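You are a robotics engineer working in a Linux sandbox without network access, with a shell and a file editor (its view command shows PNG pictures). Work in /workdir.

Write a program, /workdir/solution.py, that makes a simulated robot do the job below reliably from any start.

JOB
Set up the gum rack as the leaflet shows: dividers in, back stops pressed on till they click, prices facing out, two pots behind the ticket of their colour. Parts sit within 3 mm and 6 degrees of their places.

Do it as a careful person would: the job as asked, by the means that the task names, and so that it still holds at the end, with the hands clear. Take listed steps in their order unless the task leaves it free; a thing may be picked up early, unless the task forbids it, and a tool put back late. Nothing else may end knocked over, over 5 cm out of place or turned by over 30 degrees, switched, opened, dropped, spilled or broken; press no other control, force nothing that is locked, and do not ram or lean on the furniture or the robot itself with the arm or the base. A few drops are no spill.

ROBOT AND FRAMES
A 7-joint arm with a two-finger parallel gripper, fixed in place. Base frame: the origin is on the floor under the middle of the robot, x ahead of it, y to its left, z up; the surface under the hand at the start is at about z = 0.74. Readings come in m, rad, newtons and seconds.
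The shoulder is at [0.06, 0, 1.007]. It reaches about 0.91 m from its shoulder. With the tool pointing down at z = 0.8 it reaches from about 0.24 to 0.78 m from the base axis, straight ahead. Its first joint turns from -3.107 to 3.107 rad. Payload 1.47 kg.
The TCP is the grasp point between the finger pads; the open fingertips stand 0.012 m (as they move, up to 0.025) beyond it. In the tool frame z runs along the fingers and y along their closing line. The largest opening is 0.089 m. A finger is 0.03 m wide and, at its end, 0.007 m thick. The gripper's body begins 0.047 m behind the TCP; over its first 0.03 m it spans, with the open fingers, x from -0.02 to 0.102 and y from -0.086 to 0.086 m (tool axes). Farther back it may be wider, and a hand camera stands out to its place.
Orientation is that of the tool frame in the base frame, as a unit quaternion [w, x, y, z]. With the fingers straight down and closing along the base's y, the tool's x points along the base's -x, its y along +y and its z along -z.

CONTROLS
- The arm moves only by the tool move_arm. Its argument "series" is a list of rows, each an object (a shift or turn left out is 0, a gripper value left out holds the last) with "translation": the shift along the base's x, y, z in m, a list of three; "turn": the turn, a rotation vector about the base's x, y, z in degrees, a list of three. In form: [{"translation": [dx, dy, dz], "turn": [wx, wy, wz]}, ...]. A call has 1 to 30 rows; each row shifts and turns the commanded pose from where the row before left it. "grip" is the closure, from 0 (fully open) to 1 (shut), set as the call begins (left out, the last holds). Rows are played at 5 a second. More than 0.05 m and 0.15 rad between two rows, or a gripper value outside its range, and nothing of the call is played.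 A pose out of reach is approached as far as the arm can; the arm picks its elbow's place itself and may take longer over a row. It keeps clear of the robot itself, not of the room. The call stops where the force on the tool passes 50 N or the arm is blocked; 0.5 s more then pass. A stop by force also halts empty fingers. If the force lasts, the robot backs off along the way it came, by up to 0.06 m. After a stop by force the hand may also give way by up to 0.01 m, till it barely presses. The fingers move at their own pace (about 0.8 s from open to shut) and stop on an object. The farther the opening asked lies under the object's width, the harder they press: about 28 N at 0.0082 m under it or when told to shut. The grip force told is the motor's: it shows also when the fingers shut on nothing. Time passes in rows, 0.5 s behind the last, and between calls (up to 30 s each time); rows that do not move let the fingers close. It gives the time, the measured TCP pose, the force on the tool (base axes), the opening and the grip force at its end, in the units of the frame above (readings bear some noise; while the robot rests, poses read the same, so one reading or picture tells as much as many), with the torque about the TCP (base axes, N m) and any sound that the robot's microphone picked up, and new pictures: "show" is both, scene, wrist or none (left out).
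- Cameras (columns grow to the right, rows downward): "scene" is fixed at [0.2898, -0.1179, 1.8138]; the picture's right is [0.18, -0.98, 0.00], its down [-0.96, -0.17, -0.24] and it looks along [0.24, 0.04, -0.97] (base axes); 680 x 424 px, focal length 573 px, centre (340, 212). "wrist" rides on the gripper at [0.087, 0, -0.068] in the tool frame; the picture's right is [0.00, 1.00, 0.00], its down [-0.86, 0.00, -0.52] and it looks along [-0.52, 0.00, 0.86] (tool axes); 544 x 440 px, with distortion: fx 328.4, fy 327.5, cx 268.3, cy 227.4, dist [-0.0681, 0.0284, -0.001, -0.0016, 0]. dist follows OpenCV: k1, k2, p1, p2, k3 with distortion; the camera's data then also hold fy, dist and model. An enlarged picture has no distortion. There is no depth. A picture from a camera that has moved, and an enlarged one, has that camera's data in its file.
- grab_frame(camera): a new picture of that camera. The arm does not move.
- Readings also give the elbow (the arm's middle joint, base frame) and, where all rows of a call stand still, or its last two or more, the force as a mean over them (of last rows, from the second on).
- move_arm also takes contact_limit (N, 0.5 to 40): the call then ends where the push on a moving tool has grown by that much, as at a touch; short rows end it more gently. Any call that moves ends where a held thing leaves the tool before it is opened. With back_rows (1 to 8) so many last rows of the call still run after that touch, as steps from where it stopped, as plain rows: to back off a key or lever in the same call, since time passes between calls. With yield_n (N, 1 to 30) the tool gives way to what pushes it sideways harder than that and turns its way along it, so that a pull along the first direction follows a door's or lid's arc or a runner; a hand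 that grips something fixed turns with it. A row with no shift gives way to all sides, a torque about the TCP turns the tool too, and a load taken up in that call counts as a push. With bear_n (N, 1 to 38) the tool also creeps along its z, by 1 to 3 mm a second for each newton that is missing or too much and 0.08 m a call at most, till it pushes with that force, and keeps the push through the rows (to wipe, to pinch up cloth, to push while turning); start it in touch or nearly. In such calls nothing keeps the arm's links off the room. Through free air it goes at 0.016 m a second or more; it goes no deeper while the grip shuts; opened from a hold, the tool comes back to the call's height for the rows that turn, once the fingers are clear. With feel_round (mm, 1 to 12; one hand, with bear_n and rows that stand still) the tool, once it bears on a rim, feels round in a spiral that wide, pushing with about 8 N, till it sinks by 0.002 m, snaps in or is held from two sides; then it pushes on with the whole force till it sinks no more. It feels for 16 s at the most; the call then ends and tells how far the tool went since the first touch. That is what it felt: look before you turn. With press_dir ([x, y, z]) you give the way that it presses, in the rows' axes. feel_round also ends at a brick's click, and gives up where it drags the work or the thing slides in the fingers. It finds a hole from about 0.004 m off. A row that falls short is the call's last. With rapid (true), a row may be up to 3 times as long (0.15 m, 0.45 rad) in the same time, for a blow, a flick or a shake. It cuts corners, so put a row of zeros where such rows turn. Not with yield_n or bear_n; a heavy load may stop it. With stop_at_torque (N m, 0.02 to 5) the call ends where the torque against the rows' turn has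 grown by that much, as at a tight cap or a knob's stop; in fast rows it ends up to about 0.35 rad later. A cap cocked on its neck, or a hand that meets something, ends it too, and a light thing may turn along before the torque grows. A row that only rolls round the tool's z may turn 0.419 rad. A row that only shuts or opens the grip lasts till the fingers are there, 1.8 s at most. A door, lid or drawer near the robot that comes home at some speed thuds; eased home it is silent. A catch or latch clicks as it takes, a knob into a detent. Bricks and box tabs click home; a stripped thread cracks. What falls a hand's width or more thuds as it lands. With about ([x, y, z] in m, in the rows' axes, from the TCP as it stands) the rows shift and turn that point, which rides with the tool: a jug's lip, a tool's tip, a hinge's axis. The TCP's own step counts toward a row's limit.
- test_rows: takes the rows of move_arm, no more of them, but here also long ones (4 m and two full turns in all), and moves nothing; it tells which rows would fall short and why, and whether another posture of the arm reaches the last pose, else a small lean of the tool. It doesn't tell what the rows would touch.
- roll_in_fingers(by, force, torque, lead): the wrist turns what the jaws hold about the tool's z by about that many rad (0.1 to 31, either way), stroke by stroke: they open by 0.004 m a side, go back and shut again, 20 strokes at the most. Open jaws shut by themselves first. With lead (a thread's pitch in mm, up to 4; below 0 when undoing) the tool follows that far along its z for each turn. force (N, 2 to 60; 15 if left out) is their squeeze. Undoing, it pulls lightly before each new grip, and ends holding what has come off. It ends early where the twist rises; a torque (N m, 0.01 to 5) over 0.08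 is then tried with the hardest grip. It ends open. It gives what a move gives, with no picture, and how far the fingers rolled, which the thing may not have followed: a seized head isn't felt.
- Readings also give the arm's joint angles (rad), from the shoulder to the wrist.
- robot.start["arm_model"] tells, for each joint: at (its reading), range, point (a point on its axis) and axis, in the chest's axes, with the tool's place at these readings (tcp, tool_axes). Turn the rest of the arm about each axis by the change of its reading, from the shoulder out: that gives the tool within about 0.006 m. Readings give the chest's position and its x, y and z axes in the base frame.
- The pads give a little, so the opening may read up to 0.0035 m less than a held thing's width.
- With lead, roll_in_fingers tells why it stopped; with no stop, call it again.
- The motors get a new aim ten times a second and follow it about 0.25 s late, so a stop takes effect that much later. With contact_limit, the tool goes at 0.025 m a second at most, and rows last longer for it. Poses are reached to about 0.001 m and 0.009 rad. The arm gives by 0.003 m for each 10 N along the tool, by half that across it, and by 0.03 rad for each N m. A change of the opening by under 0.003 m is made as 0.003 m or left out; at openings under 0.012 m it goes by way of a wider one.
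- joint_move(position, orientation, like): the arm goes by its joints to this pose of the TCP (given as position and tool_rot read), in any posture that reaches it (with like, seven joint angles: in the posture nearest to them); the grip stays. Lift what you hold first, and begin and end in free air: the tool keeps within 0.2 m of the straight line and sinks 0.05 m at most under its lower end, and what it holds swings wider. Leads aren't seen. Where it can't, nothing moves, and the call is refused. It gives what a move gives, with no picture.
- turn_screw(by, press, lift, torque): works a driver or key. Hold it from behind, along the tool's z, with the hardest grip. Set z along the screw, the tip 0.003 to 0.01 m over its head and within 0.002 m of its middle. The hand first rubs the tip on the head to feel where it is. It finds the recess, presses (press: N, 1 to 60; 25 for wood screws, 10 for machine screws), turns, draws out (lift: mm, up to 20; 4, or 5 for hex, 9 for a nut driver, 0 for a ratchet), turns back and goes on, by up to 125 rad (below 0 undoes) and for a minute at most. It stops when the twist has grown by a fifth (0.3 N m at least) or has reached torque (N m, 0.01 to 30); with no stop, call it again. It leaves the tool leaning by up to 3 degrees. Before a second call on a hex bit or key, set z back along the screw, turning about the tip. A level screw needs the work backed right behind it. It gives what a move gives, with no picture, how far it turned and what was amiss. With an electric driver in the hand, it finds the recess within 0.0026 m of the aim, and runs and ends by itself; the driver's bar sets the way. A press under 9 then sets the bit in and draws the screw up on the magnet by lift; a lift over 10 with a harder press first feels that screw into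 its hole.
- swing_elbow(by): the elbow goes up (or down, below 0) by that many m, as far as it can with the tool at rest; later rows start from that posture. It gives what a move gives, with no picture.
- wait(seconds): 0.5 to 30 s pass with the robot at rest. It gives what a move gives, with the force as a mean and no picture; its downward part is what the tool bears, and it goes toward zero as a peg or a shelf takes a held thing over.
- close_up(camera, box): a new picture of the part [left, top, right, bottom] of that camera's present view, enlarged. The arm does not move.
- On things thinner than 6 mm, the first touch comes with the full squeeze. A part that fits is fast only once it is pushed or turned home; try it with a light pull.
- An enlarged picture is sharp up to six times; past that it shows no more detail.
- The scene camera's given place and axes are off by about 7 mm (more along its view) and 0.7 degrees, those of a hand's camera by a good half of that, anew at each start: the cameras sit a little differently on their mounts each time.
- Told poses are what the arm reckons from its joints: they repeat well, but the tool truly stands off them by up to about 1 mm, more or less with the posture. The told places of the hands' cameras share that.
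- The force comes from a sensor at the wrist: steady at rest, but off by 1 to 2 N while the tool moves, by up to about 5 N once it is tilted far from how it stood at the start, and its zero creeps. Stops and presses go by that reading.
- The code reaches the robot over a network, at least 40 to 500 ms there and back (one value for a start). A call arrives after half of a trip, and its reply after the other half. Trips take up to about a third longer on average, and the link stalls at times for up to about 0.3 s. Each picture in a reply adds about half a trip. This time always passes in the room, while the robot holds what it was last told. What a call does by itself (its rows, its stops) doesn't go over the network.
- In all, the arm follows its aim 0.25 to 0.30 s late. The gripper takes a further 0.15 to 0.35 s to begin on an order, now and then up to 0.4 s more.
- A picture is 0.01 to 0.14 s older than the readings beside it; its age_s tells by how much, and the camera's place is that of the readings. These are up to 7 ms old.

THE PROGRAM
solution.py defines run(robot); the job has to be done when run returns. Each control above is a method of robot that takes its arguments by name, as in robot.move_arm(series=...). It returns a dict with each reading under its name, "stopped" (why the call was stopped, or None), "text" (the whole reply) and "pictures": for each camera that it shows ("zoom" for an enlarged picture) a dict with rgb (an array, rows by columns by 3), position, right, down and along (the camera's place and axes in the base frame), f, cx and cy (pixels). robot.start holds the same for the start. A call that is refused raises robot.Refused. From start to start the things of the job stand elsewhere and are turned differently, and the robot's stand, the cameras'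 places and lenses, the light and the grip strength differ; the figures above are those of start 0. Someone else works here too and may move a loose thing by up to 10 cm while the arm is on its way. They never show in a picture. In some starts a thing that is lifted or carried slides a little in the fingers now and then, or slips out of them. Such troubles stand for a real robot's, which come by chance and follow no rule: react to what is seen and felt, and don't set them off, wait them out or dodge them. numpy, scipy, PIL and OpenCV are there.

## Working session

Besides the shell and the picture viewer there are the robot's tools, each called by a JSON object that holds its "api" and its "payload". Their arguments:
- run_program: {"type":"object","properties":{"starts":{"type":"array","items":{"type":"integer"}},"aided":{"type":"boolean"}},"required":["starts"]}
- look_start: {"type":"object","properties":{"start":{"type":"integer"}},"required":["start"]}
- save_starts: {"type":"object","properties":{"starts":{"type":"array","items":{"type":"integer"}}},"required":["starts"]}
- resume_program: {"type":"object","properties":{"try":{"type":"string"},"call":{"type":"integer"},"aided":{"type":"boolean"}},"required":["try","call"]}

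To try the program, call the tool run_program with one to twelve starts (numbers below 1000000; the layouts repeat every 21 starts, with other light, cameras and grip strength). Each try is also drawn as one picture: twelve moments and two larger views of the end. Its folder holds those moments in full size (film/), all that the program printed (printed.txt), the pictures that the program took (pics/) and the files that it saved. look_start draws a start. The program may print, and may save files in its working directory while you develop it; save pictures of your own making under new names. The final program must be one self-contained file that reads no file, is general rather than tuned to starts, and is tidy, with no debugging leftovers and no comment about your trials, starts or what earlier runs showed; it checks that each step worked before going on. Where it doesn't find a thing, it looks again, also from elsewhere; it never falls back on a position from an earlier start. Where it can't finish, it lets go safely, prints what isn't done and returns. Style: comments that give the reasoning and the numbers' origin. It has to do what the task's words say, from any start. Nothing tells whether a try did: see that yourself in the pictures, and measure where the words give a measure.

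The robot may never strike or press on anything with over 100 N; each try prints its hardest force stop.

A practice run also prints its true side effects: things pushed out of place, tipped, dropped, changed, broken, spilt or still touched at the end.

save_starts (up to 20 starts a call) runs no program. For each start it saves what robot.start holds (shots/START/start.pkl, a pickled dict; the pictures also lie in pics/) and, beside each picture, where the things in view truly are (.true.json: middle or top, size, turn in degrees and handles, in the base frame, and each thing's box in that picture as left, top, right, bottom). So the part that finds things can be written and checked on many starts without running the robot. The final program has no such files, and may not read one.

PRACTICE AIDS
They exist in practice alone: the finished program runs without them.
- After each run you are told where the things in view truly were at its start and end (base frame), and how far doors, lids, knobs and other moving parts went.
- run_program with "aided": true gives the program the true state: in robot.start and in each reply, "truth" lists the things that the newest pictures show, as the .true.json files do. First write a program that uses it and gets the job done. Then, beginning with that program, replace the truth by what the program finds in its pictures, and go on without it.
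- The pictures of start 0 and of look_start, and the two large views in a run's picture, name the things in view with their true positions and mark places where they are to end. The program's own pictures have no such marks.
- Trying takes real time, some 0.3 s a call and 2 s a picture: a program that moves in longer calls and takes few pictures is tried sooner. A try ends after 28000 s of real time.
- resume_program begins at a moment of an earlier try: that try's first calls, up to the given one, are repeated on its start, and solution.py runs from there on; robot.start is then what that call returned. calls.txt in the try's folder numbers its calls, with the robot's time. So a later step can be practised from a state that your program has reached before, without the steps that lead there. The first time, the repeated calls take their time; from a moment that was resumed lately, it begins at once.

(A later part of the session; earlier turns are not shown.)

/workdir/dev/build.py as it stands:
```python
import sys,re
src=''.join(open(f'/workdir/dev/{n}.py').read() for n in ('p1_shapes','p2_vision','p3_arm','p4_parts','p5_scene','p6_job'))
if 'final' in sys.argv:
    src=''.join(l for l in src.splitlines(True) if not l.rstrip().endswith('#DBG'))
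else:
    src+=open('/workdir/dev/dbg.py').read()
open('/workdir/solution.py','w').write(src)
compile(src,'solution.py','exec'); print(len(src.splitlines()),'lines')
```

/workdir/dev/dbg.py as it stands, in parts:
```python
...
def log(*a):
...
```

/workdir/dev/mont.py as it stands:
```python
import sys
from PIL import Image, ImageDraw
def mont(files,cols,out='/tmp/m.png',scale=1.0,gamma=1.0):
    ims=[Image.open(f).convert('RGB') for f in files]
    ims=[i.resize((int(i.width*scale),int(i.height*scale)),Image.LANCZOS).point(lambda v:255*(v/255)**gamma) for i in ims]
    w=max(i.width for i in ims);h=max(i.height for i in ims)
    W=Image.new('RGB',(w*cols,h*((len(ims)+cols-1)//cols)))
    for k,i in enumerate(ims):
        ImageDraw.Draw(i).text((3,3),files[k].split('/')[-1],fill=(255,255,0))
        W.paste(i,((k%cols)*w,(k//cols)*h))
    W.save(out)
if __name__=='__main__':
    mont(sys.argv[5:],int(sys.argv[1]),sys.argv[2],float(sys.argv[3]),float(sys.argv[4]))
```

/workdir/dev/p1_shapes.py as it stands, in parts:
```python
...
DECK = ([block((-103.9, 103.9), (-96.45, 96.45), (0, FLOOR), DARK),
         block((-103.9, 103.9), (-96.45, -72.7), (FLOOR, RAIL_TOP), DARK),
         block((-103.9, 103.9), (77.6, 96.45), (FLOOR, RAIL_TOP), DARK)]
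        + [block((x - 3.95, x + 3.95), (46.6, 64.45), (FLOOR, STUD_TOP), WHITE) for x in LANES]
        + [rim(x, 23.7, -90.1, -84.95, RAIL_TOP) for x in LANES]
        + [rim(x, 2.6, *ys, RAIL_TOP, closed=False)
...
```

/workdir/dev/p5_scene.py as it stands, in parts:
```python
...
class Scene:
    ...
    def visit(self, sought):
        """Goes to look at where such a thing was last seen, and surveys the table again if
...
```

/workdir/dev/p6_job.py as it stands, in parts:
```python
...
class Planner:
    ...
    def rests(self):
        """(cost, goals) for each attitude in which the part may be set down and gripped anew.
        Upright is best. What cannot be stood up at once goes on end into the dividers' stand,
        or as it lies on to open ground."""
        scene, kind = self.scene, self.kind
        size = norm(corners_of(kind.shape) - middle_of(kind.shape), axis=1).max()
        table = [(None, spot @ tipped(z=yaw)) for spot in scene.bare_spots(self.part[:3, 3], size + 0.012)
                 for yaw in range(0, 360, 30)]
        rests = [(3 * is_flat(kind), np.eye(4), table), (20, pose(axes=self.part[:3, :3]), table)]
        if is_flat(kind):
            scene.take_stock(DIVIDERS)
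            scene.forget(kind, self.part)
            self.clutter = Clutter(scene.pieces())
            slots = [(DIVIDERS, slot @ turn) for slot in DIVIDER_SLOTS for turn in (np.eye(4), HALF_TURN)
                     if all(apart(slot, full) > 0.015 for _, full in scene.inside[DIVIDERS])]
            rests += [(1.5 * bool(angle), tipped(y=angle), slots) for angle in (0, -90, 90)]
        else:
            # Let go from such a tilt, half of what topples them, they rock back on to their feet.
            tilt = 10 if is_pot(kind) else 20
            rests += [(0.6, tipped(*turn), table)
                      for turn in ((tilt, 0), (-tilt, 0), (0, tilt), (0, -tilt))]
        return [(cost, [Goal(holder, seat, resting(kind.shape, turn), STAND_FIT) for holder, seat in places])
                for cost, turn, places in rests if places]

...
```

```bash
cd /workdir/dev && sed -i 's/(1.5 \* bool(angle), tipped(y=angle), slots)/(6 * bool(angle), tipped(y=angle), slots)/' p6_job.py && python3 build.py && cat > sum.sh <<'EOF'
#!/bin/bash
for d in "$@"; do echo; echo "== $d $(grep -h calibrated $d/log.txt | tail -1| cut -c12-80)"; grep "^take\|  down\|^DONE\|truth-seat\|TROUBLE\|  felt\|  deck\|pressed\|^put\|SLID\|DECK MOVED\|^CONFIRM\|^FOUND\|^HUNT\|FORCED\|MOVED\|GONE" $d/log.txt | sed 's/stopped in row.*got//' | awk '/^take/{printf " |%s%s:",substr($2,1,1) ($3~/^</?"":substr($3,1,1)),($NF>3?int($NF+.5):"")} /^  down/{printf " %.1f",$2} /  felt/{printf " FELT%.1f",$2} /pressed/{if($4!="")printf " p%s",$3; else if ($3==38) printf " NOSNAP"} /^put/{if($2!="deck")printf " REST-%s/%d",$2,$NF} /SLID/{printf " SLID%s,%s,%s/%s",$2,$4,$6,$8} /DECK MOVED/{printf " DECKMOVED"} /visit.*(MOVED|GONE)/{printf " [%s]",$0} /^  deck/{if($NF<0.6)printf " d%s",$NF} /^CONFIRM/{if($(NF-1)<0.75||$NF!="True")printf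 " C%s%s",$(NF-1),substr($NF,1,1)} /^HUNT/{printf " H"} /^FOUND/{printf " FOUND"} /FORCED/{printf " FORCED"} /^DONE/{sub(/DONE [a-z ]*\[/,""); if($1*$1+$2*$2>1.5)printf " I%.1f,%.1f",$1,$2} /truth-seat/{sub(/\[/,""); if($2*$2+$3*$3>4)printf " T%.1f,%.1f",$2,$3} /TROUBLE SLIP/{printf " SLIP"; next} /TROUBLE/{printf " %s",$0}'; echo; tail -n 3 $d/printed.txt | cut -c1-200; done; echo
EOF
```

```text
2042 lines
```

{"api": "run_program", "payload": {"starts": [21,22], "aided": true}}

```text
start 21: the program ran to its end; ended at 983 s after 600 calls; force stops 0; side effects: none; picture: runs/012_start21/film.png
truly, at the start (base frame, m): lane deck middle [0.49, -0.055, 0.752], turned -19.0 degrees; lane divider middle [0.587, 0.215, 0.772], turned -92.0 degrees; lane divider middle [0.586, 0.181, 0.772], turned -92.0 degrees; lane divider middle [0.585, 0.147, 0.772], turned -92.0 degrees; lane divider middle [0.584, 0.113, 0.772], turned -92.0 degrees; mint price ticket middle [0.606, 0.306, 0.774], turned -89.0 degrees; mint gum pot middle [0.728, -0.412, 0.78], turned -10.0 degrees; mint gum pot middle [0.51, -0.244, 0.78], turned -36.0 degrees; peach price ticket middle [0.654, 0.307, 0.774], turned -89.0 degrees; peach gum pot middle [0.626, -0.261, 0.78], turned 33.0 degrees; peach gum pot middle [0.439, -0.328, 0.78], turned -16.0 degrees; blueberry price ticket middle [0.558, 0.305, 0.774], turned -89.0 degrees; blueberry gum pot middle [0.555, -0.418, 0.78], turned 72.0 degrees; blueberry gum pot middle [0.521, -0.328, 0.78], turned 21.0 degrees; back stop middle [0.393, 0.305, 0.771], turned -84.0 degrees; back stop middle [0.758, 0.281, 0.771], turned -111.0 degrees
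truly, at the end (base frame, m): lane deck middle [0.492, -0.058, 0.752], turned -20.0 degrees; lane divider middle [0.58, -0.088, 0.773], turned -20.0 degrees; lane divider middle [0.523, -0.067, 0.773], turned -20.0 degrees; lane divider middle [0.463, -0.046, 0.773], turned -20.0 degrees; lane divider middle [0.405, -0.024, 0.773], turned -20.0 degrees; mint price ticket middle [0.404, -0.119, 0.775], turned -20.0 degrees; mint gum pot middle [0.418, -0.08, 0.792], turned 91.0 degrees; mint gum pot middle [0.436, -0.032, 0.792], turned -115.0 degrees; peach price ticket middle [0.462, -0.142, 0.775], turned -20.0 degrees; peach gum pot middle [0.477, -0.1, 0.791], turned -47.0 degrees; peach gum pot middle [0.494, -0.052, 0.792], turned -83.0 degrees; blueberry price ticket middle [0.521, -0.162, 0.775], turned -20.0 degrees; blueberry gum pot middle [0.533, -0.122, 0.792], turned 6.0 degrees; blueberry gum pot middle [0.552, -0.075, 0.792], turned 121.0 degrees; back stop middle [0.452, 0.013, 0.782], turned -19.0 degrees; back stop middle [0.568, -0.03, 0.782], turned -19.0 degrees
The rack is set up.

start 22: the program ran to its end; ended at 1223 s after 694 calls; force stops 0; side effects: none; picture: runs/012_start22/film.png
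truly, at the start (base frame, m): lane deck middle [0.462, -0.078, 0.752], turned -18.0 degrees; lane divider middle [0.553, 0.2, 0.772], turned -77.0 degrees; lane divider middle [0.561, 0.167, 0.772], turned -77.0 degrees; lane divider middle [0.568, 0.134, 0.772], turned -77.0 degrees; lane divider middle [0.576, 0.101, 0.772], turned -77.0 degrees; mint price ticket middle [0.567, 0.296, 0.774], turned -86.0 degrees; mint gum pot middle [0.719, -0.38, 0.78], turned 14.0 degrees; mint gum pot middle [0.64, -0.215, 0.78], turned -16.0 degrees; peach price ticket middle [0.615, 0.3, 0.774], turned -86.0 degrees; peach gum pot middle [0.621, -0.296, 0.78], turned 25.0 degrees; peach gum pot middle [0.579, -0.462, 0.78], turned 1.0 degrees; blueberry price ticket middle [0.519, 0.293, 0.774], turned -86.0 degrees; blueberry gum pot middle [0.605, -0.38, 0.78], turned 50.0 degrees; blueberry gum pot middle [0.434, -0.326, 0.78], turned 4.0 degrees; back stop middle [0.38, 0.246, 0.771], turned -77.0 degrees; back stop middle [0.762, 0.392, 0.771], turned -78.0 degrees
truly, at the end (base frame, m): lane deck middle [0.463, -0.08, 0.752], turned -18.0 degrees; lane divider middle [0.552, -0.106, 0.773], turned -18.0 degrees; lane divider middle [0.434, -0.068, 0.773], turned -18.0 degrees; lane divider middle [0.375, -0.048, 0.773], turned -18.0 degrees; lane divider middle [0.493, -0.087, 0.773], turned -18.0 degrees; mint price ticket middle [0.377, -0.143, 0.775], turned -18.0 degrees; mint gum pot middle [0.391, -0.103, 0.792], turned -65.0 degrees; mint gum pot middle [0.406, -0.055, 0.792], turned -109.0 degrees; peach price ticket middle [0.437, -0.163, 0.775], turned -18.0 degrees; peach gum pot middle [0.465, -0.074, 0.792], turned -55.0 degrees; peach gum pot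 middle [0.45, -0.123, 0.792], turned -63.0 degrees; blueberry price ticket middle [0.495, -0.182, 0.775], turned -18.0 degrees; blueberry gum pot middle [0.508, -0.142, 0.792], turned 152.0 degrees; blueberry gum pot middle [0.523, -0.093, 0.792], turned -59.0 degrees; back stop middle [0.42, -0.01, 0.782], turned -17.0 degrees; back stop middle [0.538, -0.048, 0.782], turned -18.0 degrees
slip blueberry ticket [0.508 0.037 0.845] 
The rack is set up.
```

```bash
cd /workdir && bash dev/sum.sh runs/012_start*; grep -n "SLIP" -A400 runs/012_start22/log.txt | grep -v "      t \|   fit\|cand\|  line" | cut -c1-170 | head -60; ls runs/012_start22/stray*
```

```text
== runs/012_start21 [-0.48 0.11 -2.34 3.47 5.44 1.20] [1.00 0.97 0.94 0.99] <490.4 -54.8 
 |d: -0.1 |d: -0.4 |d: -0.3 |d: -0.4 |bs: 0.6 p29 |bs: 0.3 p29 T-61.9,0.0 |bs10: SLID[-0.58,2.69,19.91/0.97 1.1 p20 |mt: -0.8 |mt: -1.4 |pt: -0.5 |bt: -0.6 |bt10: -0.9 I0.0,-1.7 |mp: -0.1 |pp: 0.9 |bp: 0.8 |mp20: TROUBLE the mint pot is not where it was |mp25: -0.1 |pp: SLID[-1.90,2.16,49.24/0.74 5.8 I1.9,-0.4 |bp: 1.6 I1.1,-2.0 I1.9,-0.4
The rack is set up.

== runs/012_start22 [0.26 -0.13 -1.95 1.30 -2.81 -1.39] [1.00 0.94 0.93 0.97] <463.0 -78.
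 |d: -0.4 |d: -1.0 |d: -0.5 |d: -0.2 I-0.0,-1.2 |bs: 1.0 p20 |bs: 1.1 p29 T-62.5,-0.5 |bs20: REST-None/20 -0.6 |bs: 1.1 p20 |mt: -1.6 |mt: SLID[1.29,1.22,-13.34/0.97 2.4 |pt: -1.9 |bt: SLIP H FOUND |bt20: REST-None/74 2.8 C0.26F C0.45T H FOUND |bt12: REST-None/75 2.8 C0.52F C0.30F H FOUND |bt16: REST-None/74 1.4 |bt: -0.6 I0.2,-1.9 |mp: -0.7 |pp: 0.8 |bp: 1.2 |mp15: -0.2 |pp: 0.6 |bp: 0.6 C0.74T I1.1,-1.3
slip blueberry ticket [0.508 0.037 0.845] 
The rack is set up.

1217:TROUBLE SLIP blueberry ticket <507.6 36.8 845.0|-0.1 -0.0 33.7> 
1223-HUNT blueberry ticket None [528.54 108.84]
1231-  attitude <515.3 121.0 765.2|-50.4 98.7 -92.5> 0.88 0.89 759.84
1234-  attitude <521.4 89.5 764.1|-88.2 34.8 -19.8> 0.84 0.81 755.49
1237-  attitude <515.5 121.0 766.1|-54.3 98.5 -93.9> 0.88 0.89 758.84
1240-  attitude <515.5 121.0 766.0|-53.8 97.7 -94.8> 0.87 0.91 759.52
1243-  attitude <521.1 90.0 763.3|-85.5 36.4 -19.5> 0.86 0.74 755.33
1246-  attitude <518.9 88.7 759.5|-78.8 38.7 -17.8> 0.84 0.80 751.89
1249-  attitude <515.5 120.9 766.1|-54.5 98.8 -93.6> 0.88 0.93 758.58
1252-  attitude <518.7 87.4 764.0|-86.7 31.1 -26.2> 0.86 0.77 760.10
1255-  attitude <515.2 121.0 765.2|-50.2 98.0 -93.2> 0.87 0.90 760.33
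1258-  attitude <515.4 120.9 766.4|-51.8 106.6 -85.9> 0.85 0.93 754.37
1259-  ways [0.91 0.43 0.56 0.55 0.41 0.36 0.36 0.36]
1260-FOUND blueberry ticket <515.5 120.9 766.1|-54.5 98.8 -93.6>
1261-    truth-est [0.42 0.10 -0.73] -126.00 -125.60 90
1262-  seated? 318.92 94.99
1263-  direct inf
1280-  visit divider stand  0.64
1282-  slot divider <575.7 100.9 749.4|-1.8 -0.3 12.9> 0.12 False
1284-  slot divider <568.2 133.8 749.4|-3.6 -0.5 12.8> 0.63 False
1286-  slot divider <560.3 167.4 749.4|2.1 0.2 13.0> 0.87 False
1288-  slot divider <552.8 200.6 749.4|-0.5 -0.1 13.1> 0.05 False
1289-  by rest 11.15 110 0
1290-take blueberry ticket <515.5 120.9 766.1|-54.5 98.8 -93.6> grip <-0.0 -23.8 29.9|-80.2 -80.2 -61.5> 46.00 0.00 lean 20.32
1295-  hover <517.5 119.7 766.0|-52.6 99.3 -92.6> [-0.19 -0.09 2.39 0.17 3.15 31.34] 0.87
1296-    truth-est [0.55 0.18 -3.12] -126.00 -125.90 90
1299-  at grasp [0.13 0.13 -0.64 -5.56 -4.41 -5.24] [0.24 0.52 -0.15 1.86 0.35 1.06 0.50]
1301-  gripped 45.90
1303-  lifted 45.90 None
1304-put None <459.7 252.3 740.2|-0.0 -0.0 -120.0> lean 74.98
1310-  down 2.81 stopped in row 5: the force on the tool changed by as much as was asked; the commanded pose now lies on the row's line, as far along as the tool got [-0.
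1319-CONFIRM blueberry ticket [-0.65 2.63 0.06 6.72 -0.01 -1.14] 0.26 False
1322-CONFIRM blueberry ticket [-0.77 -3.30 0.03 2.75 -2.06 -0.08] 0.45 True
1324-HUNT blueberry ticket None [446.06 264.30]
1331-  attitude <417.9 277.5 740.8|-48.3 88.6 -90.8> 0.93 0.91 737.81
1334-  attitude <428.1 246.0 742.3|-82.8 22.0 -24.2> 0.91 0.78 740.31
1337-  attitude <428.1 246.1 742.3|-82.5 22.1 -24.2> 0.91 0.77 740.34
1340-  attitude <417.9 277.5 740.8|-48.4 88.5 -90.8> 0.95 0.90 737.83
1343-  attitude <417.9 277.5 740.8|-48.3 88.6 -90.7> 0.90 0.91 737.82
1346-  attitude <417.9 277.5 740.8|-48.3 88.6 -90.7> 0.73 0.91 737.81
1349-  attitude <417.9 277.5 740.8|-48.3 88.5 -90.8> 0.92 0.90 737.82
1352-  attitude <429.0 244.3 751.9|-100.7 28.6 -15.9> 0.75 0.66 736.63
1355-  attitude <428.4 245.6 747.4|-99.1 27.9 -18.0> 0.87 0.62 734.19
1358-  attitude <428.1 246.1 742.3|-82.5 22.2 -24.2> 0.86 0.78 740.30
1359-  ways [0.53 0.48 0.48 0.48 1.02 0.97 0.97 0.97]
1360-FOUND blueberry ticket <417.9 277.5 743.2|79.6 43.5 49.6>
1361-    truth-est [-0.86 -2.36 -0.39] -120.00 60.10 90
1362-  seated? 494.15 87.03
1363-  direct inf
1391-  visit divider stand  0.71
1393-  slot divider <576.0 101.1 749.8|0.4 -0.0 13.0> 0.05 False
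1395-  slot divider <568.6 134.4 749.8|-3.6 -0.5 12.8> 0.72 False
1397-  slot divider <560.7 168.0 749.8|2.2 0.2 13.0> 0.87 False
1399-  slot divider <552.6 200.8 749.8|-0.1 -0.1 12.8> 0.03 False
1400-  by rest 8.58 112 0
1401-take blueberry ticket <417.9 277.5 743.2|79.6 43.5 49.6> grip <0.0 23.8 29.9|80.2 -80.2 61.5> 46.00 0.00 lean 12.30
1406-  hover <420.8 275.7 743.6|79.3 43.8 48.0> [-0.04 0.29 3.48 1.54 -13.01 -23.91] 0.75
1407-    truth-est [-0.49 -2.64 -3.86] -120.00 59.20 90
1411-  at grasp [0.13 0.36 0.17 -0.29 0.01 -3.33] [0.48 0.38 0.05 2.16 0.25 0.72 0.86]
1413-  gripped 45.90
runs/012_start22/stray001.jpg
runs/012_start22/stray001.pkl
runs/012_start22/stray002.jpg
runs/012_start22/stray002.pkl
runs/012_start22/stray003.jpg
runs/012_start22/stray003.pkl
```

View /workdir/runs/012_start22/film.png

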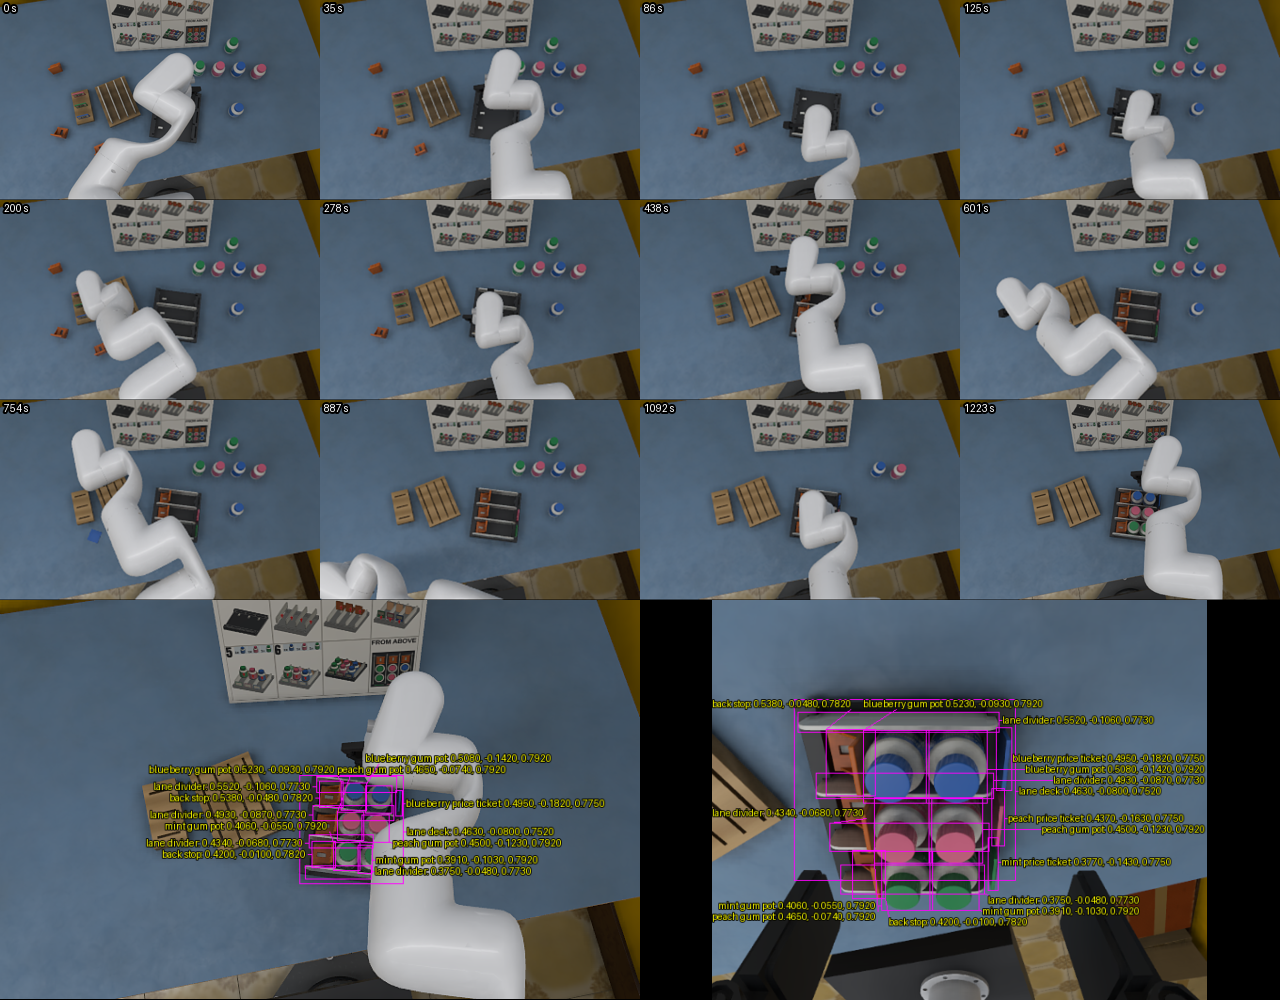

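```bash
cd /workdir && grep "^CONFIRM\|seated" runs/012_start21/log.txt | cut -c1-110 | sed -n '1,200p' | grep -A1 "CONFIRM" | grep -v "^--" | paste - - | cut -c1-150 | head -40; grep -B2 "  hover" runs/012_start22/log.txt | grep -B2 "hover <517.5\|hover <420.8" | grep "fit"; grep -B2 "is not where" -B4 runs/012_start21/log.txt | cut -c1-160
```

```text
CONFIRM divider [0.68 -0.53 -0.43 1.35 0.37 -2.12] 1.00 True	  seated? 1.08 0.05
CONFIRM divider [-0.64 -0.35 -0.30 -2.00 -0.07 0.73] 0.99 True	  seated? 0.82 0.15
CONFIRM divider [0.35 -0.09 -0.26 -2.49 -0.77 -1.24] 0.99 True	  seated? 0.48 0.20
CONFIRM divider [-0.08 -0.98 -0.32 -3.39 -0.21 -0.65] 1.00 True	  seated? 1.08 0.23
CONFIRM back stop [-0.37 0.52 0.13 0.23 7.09 11.35] 0.80 True	CONFIRM back stop [0.09 0.63 0.23 0.99 -8.64 10.53] 0.87 True
CONFIRM back stop [-0.04 0.78 0.25 0.04 -2.96 12.16] 0.83 True	CONFIRM mint ticket [0.08 0.01 -0.14 5.20 -0.07 4.50] 1.00 True
  seated? 492.71 0.46	CONFIRM mint ticket [0.34 -2.46 0.05 10.53 -0.58 1.63] 0.92 True
  seated? 2.52 0.57	CONFIRM mint ticket [0.26 -0.75 0.12 -12.68 -0.41 -3.04] 0.92 True
  seated? 0.87 0.76	CONFIRM peach ticket [0.16 -0.32 -0.10 5.06 0.04 -2.14] 1.00 True
  seated? 507.08 0.22	CONFIRM peach ticket [0.59 -1.05 0.05 1.10 -1.90 4.21] 1.00 True
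  seated? 1.29 0.10	CONFIRM blueberry ticket [-0.01 0.46 -0.15 1.41 -0.23 -5.47] 1.00 True
  seated? 494.77 0.54	CONFIRM blueberry ticket [-0.72 -1.06 -0.02 13.49 2.80 -5.23] 0.99 True
  seated? 46.73 0.74	CONFIRM blueberry ticket [0.02 -1.70 0.08 -3.22 -1.72 -0.50] 0.96 True
  seated? 1.71 0.25	CONFIRM mint pot [-0.73 -0.23 -0.15 -0.53 0.77 -1.00] 0.91 True
  seated? 0.78 0.05	CONFIRM peach pot [0.39 -0.44 0.24 -2.18 3.89 4.13] 0.85 True
  seated? 0.71 0.20	CONFIRM blueberry pot [-0.58 -0.88 -0.04 -0.89 2.93 3.19] 0.95 True
  seated? 1.05 0.15	CONFIRM mint pot [0.24 -0.43 0.05 -0.44 4.14 5.59] 0.93 True
  seated? 0.60 0.22	CONFIRM peach pot [1.90 -0.44 0.44 -2.64 1.19 7.51] 0.97 True
  seated? 2.03 0.25	CONFIRM blueberry pot [0.36 0.42 0.33 -2.24 0.75 4.00] 0.98 True
  seated? 0.74 0.22	CONFIRM mint ticket [1.00 -0.34 0.17 -15.18 -2.76 4.70] 0.97 True
  seated? 1.11 0.83	CONFIRM peach ticket [1.11 -2.02 0.05 20.47 -0.61 0.31] 0.99 True
  seated? 2.31 1.23	CONFIRM blueberry ticket [1.03 -0.06 0.18 -21.48 -0.24 4.63] 0.95 True
  seated? 1.06 1.23	CONFIRM mint pot [-0.53 -0.54 -0.06 -0.78 2.61 -5.15] 0.91 True
  seated? 0.76 0.14	CONFIRM peach pot [0.59 -0.29 0.11 -1.79 2.48 0.87] 0.81 True
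  seated? 0.75 0.15	CONFIRM blueberry pot [-0.47 -0.90 -0.12 -1.33 2.32 3.58] 0.95 True
  seated? 1.02 0.11	CONFIRM mint pot [0.45 -0.72 0.08 -0.63 0.69 -5.31] 0.96 True
  seated? 0.85 0.03	CONFIRM peach pot [1.93 -0.40 0.45 -2.07 1.02 1.93] 0.96 True
  seated? 2.05 0.17	CONFIRM blueberry pot [0.44 0.52 0.21 -1.53 1.18 1.69] 0.89 True
  seated? 0.80 0.12	
   fit 380 [2.39 -0.19 0.12 30.94 0.55 5.85] agree 0.87 [84]
   fit 419 [3.44 0.67 -0.40 -23.21 -2.19 14.15] agree 0.75 [124]
      t 793.60 [712.20 -401.50 869.70] w 48.80 F [-0.10 -0.80 0.10] j [-0.55 0.92 -0.01 1.06 0.03 0.81 -0.05]  
   fit 432 [0.00 0.00 0.00 0.00 0.00 0.00] agree 0.00 [210]
  hover <728.7 -411.5 738.8|0.0 -0.0 -30.0> [-0.00 0.00 -0.00 0.00 -0.00 0.00] 0.00
    truth-est [14.33 67.78 1.95] -9.00 -30.00 0
TROUBLE the mint pot is not where it was
```

View /workdir/runs/012_start22/stray001.jpg

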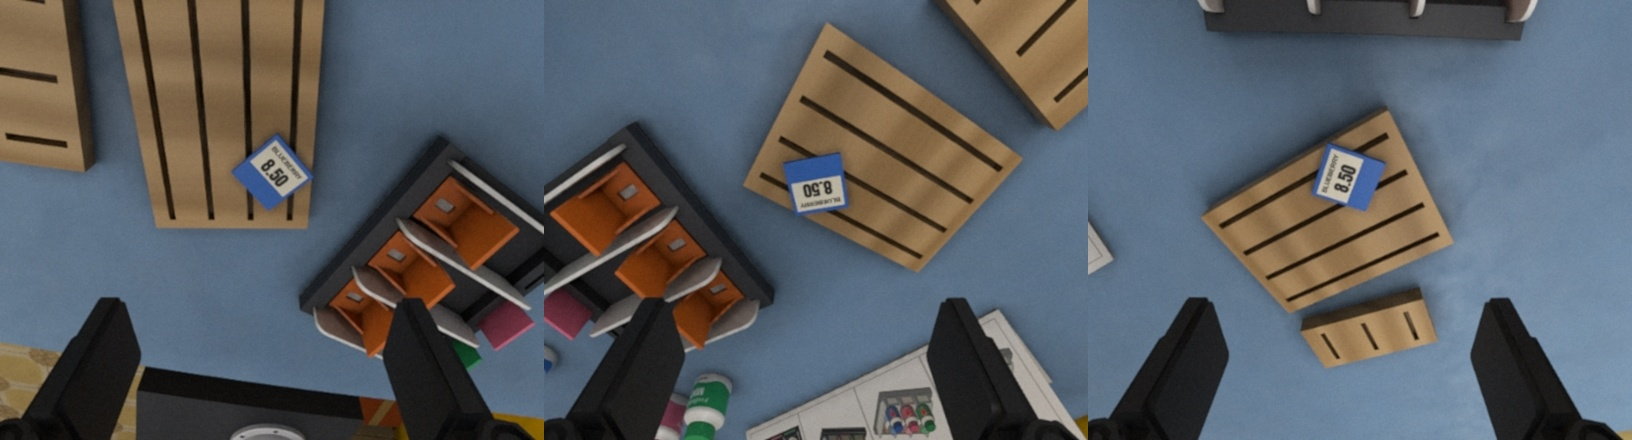

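```bash
cd /workdir && grep -B3 "^CONFIRM.*ticket" -A1 runs/012_start21/log.txt | grep "fit\|ways\|CONF" | cut -c1-120 | awk '/fit/{f=$2} /CONF/{printf "%s %s ",f,$2} /ways/{print}' | head -9; python3 - <<'EOF'
import cv2,numpy as np
a=cv2.imread('runs/012_start22/stray001.jpg')[140:230,770:860]
a=cv2.resize(a,(446,446),interpolation=cv2.INTER_CUBIC)
b=cv2.imread('runs/012_start22/fit380.jpg'); c=cv2.imread('runs/012_start21/fit432.jpg')
cv2.imwrite('dev/m.png',np.hstack([a,b,c]))
EOF
```

```text
313 mint   ways [0.37 0.55 0.49 0.49 1.05 1.00 1.00 1.00]
320 mint   ways [0.89 0.59 0.66 0.67 0.21 0.16 0.16 0.16]
327 mint   ways [0.96 0.57 0.66 0.63 0.28 0.23 0.23 0.23]
354 peach   ways [0.36 0.54 0.48 0.48 1.04 0.99 0.99 0.99]
361 peach   ways [0.92 0.57 0.66 0.63 0.24 0.19 0.19 0.19]
387 blueberry   ways [0.77 0.66 0.59 0.52 0.25 0.20 0.20 0.20]
394 blueberry   ways [0.33 0.58 0.51 0.50 1.01 0.96 0.96 0.96]
401 blueberry   ways [0.85 0.57 0.63 0.63 0.17 0.12 0.12 0.12]
562 mint   ways [0.92 0.61 0.68 0.64 0.23 0.18 0.18 0.18]
```

View /workdir/dev/m.png

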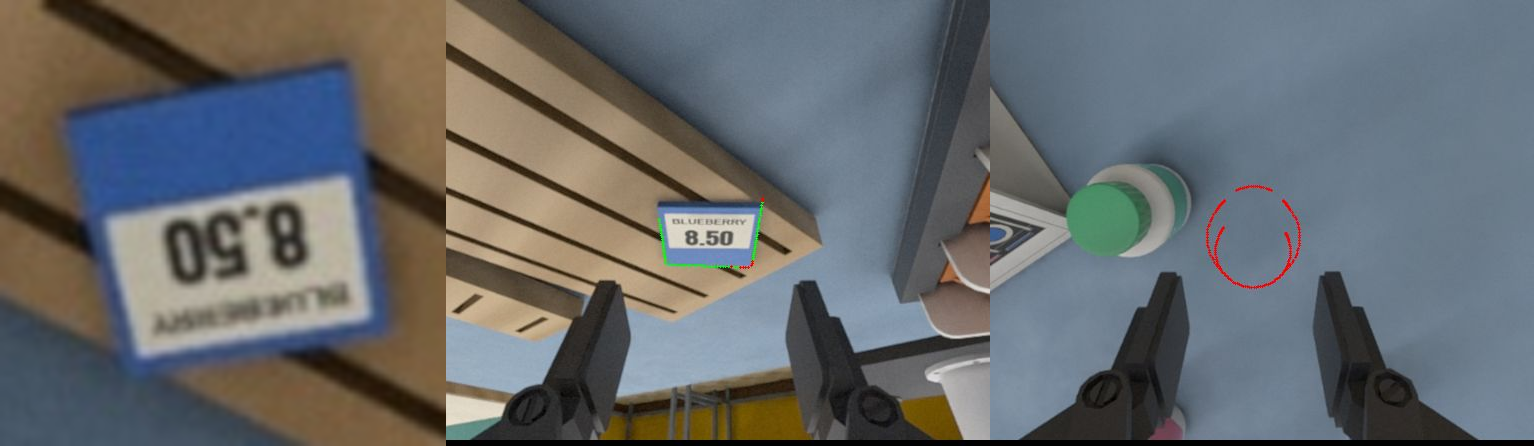

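```bash
cd /workdir && python3 dev/mont.py 3 dev/m.png 1 1 runs/012_start21/fit387.jpg runs/012_start21/fit320.jpg runs/012_start21/fit394.jpg
```

```text
(no output)
```

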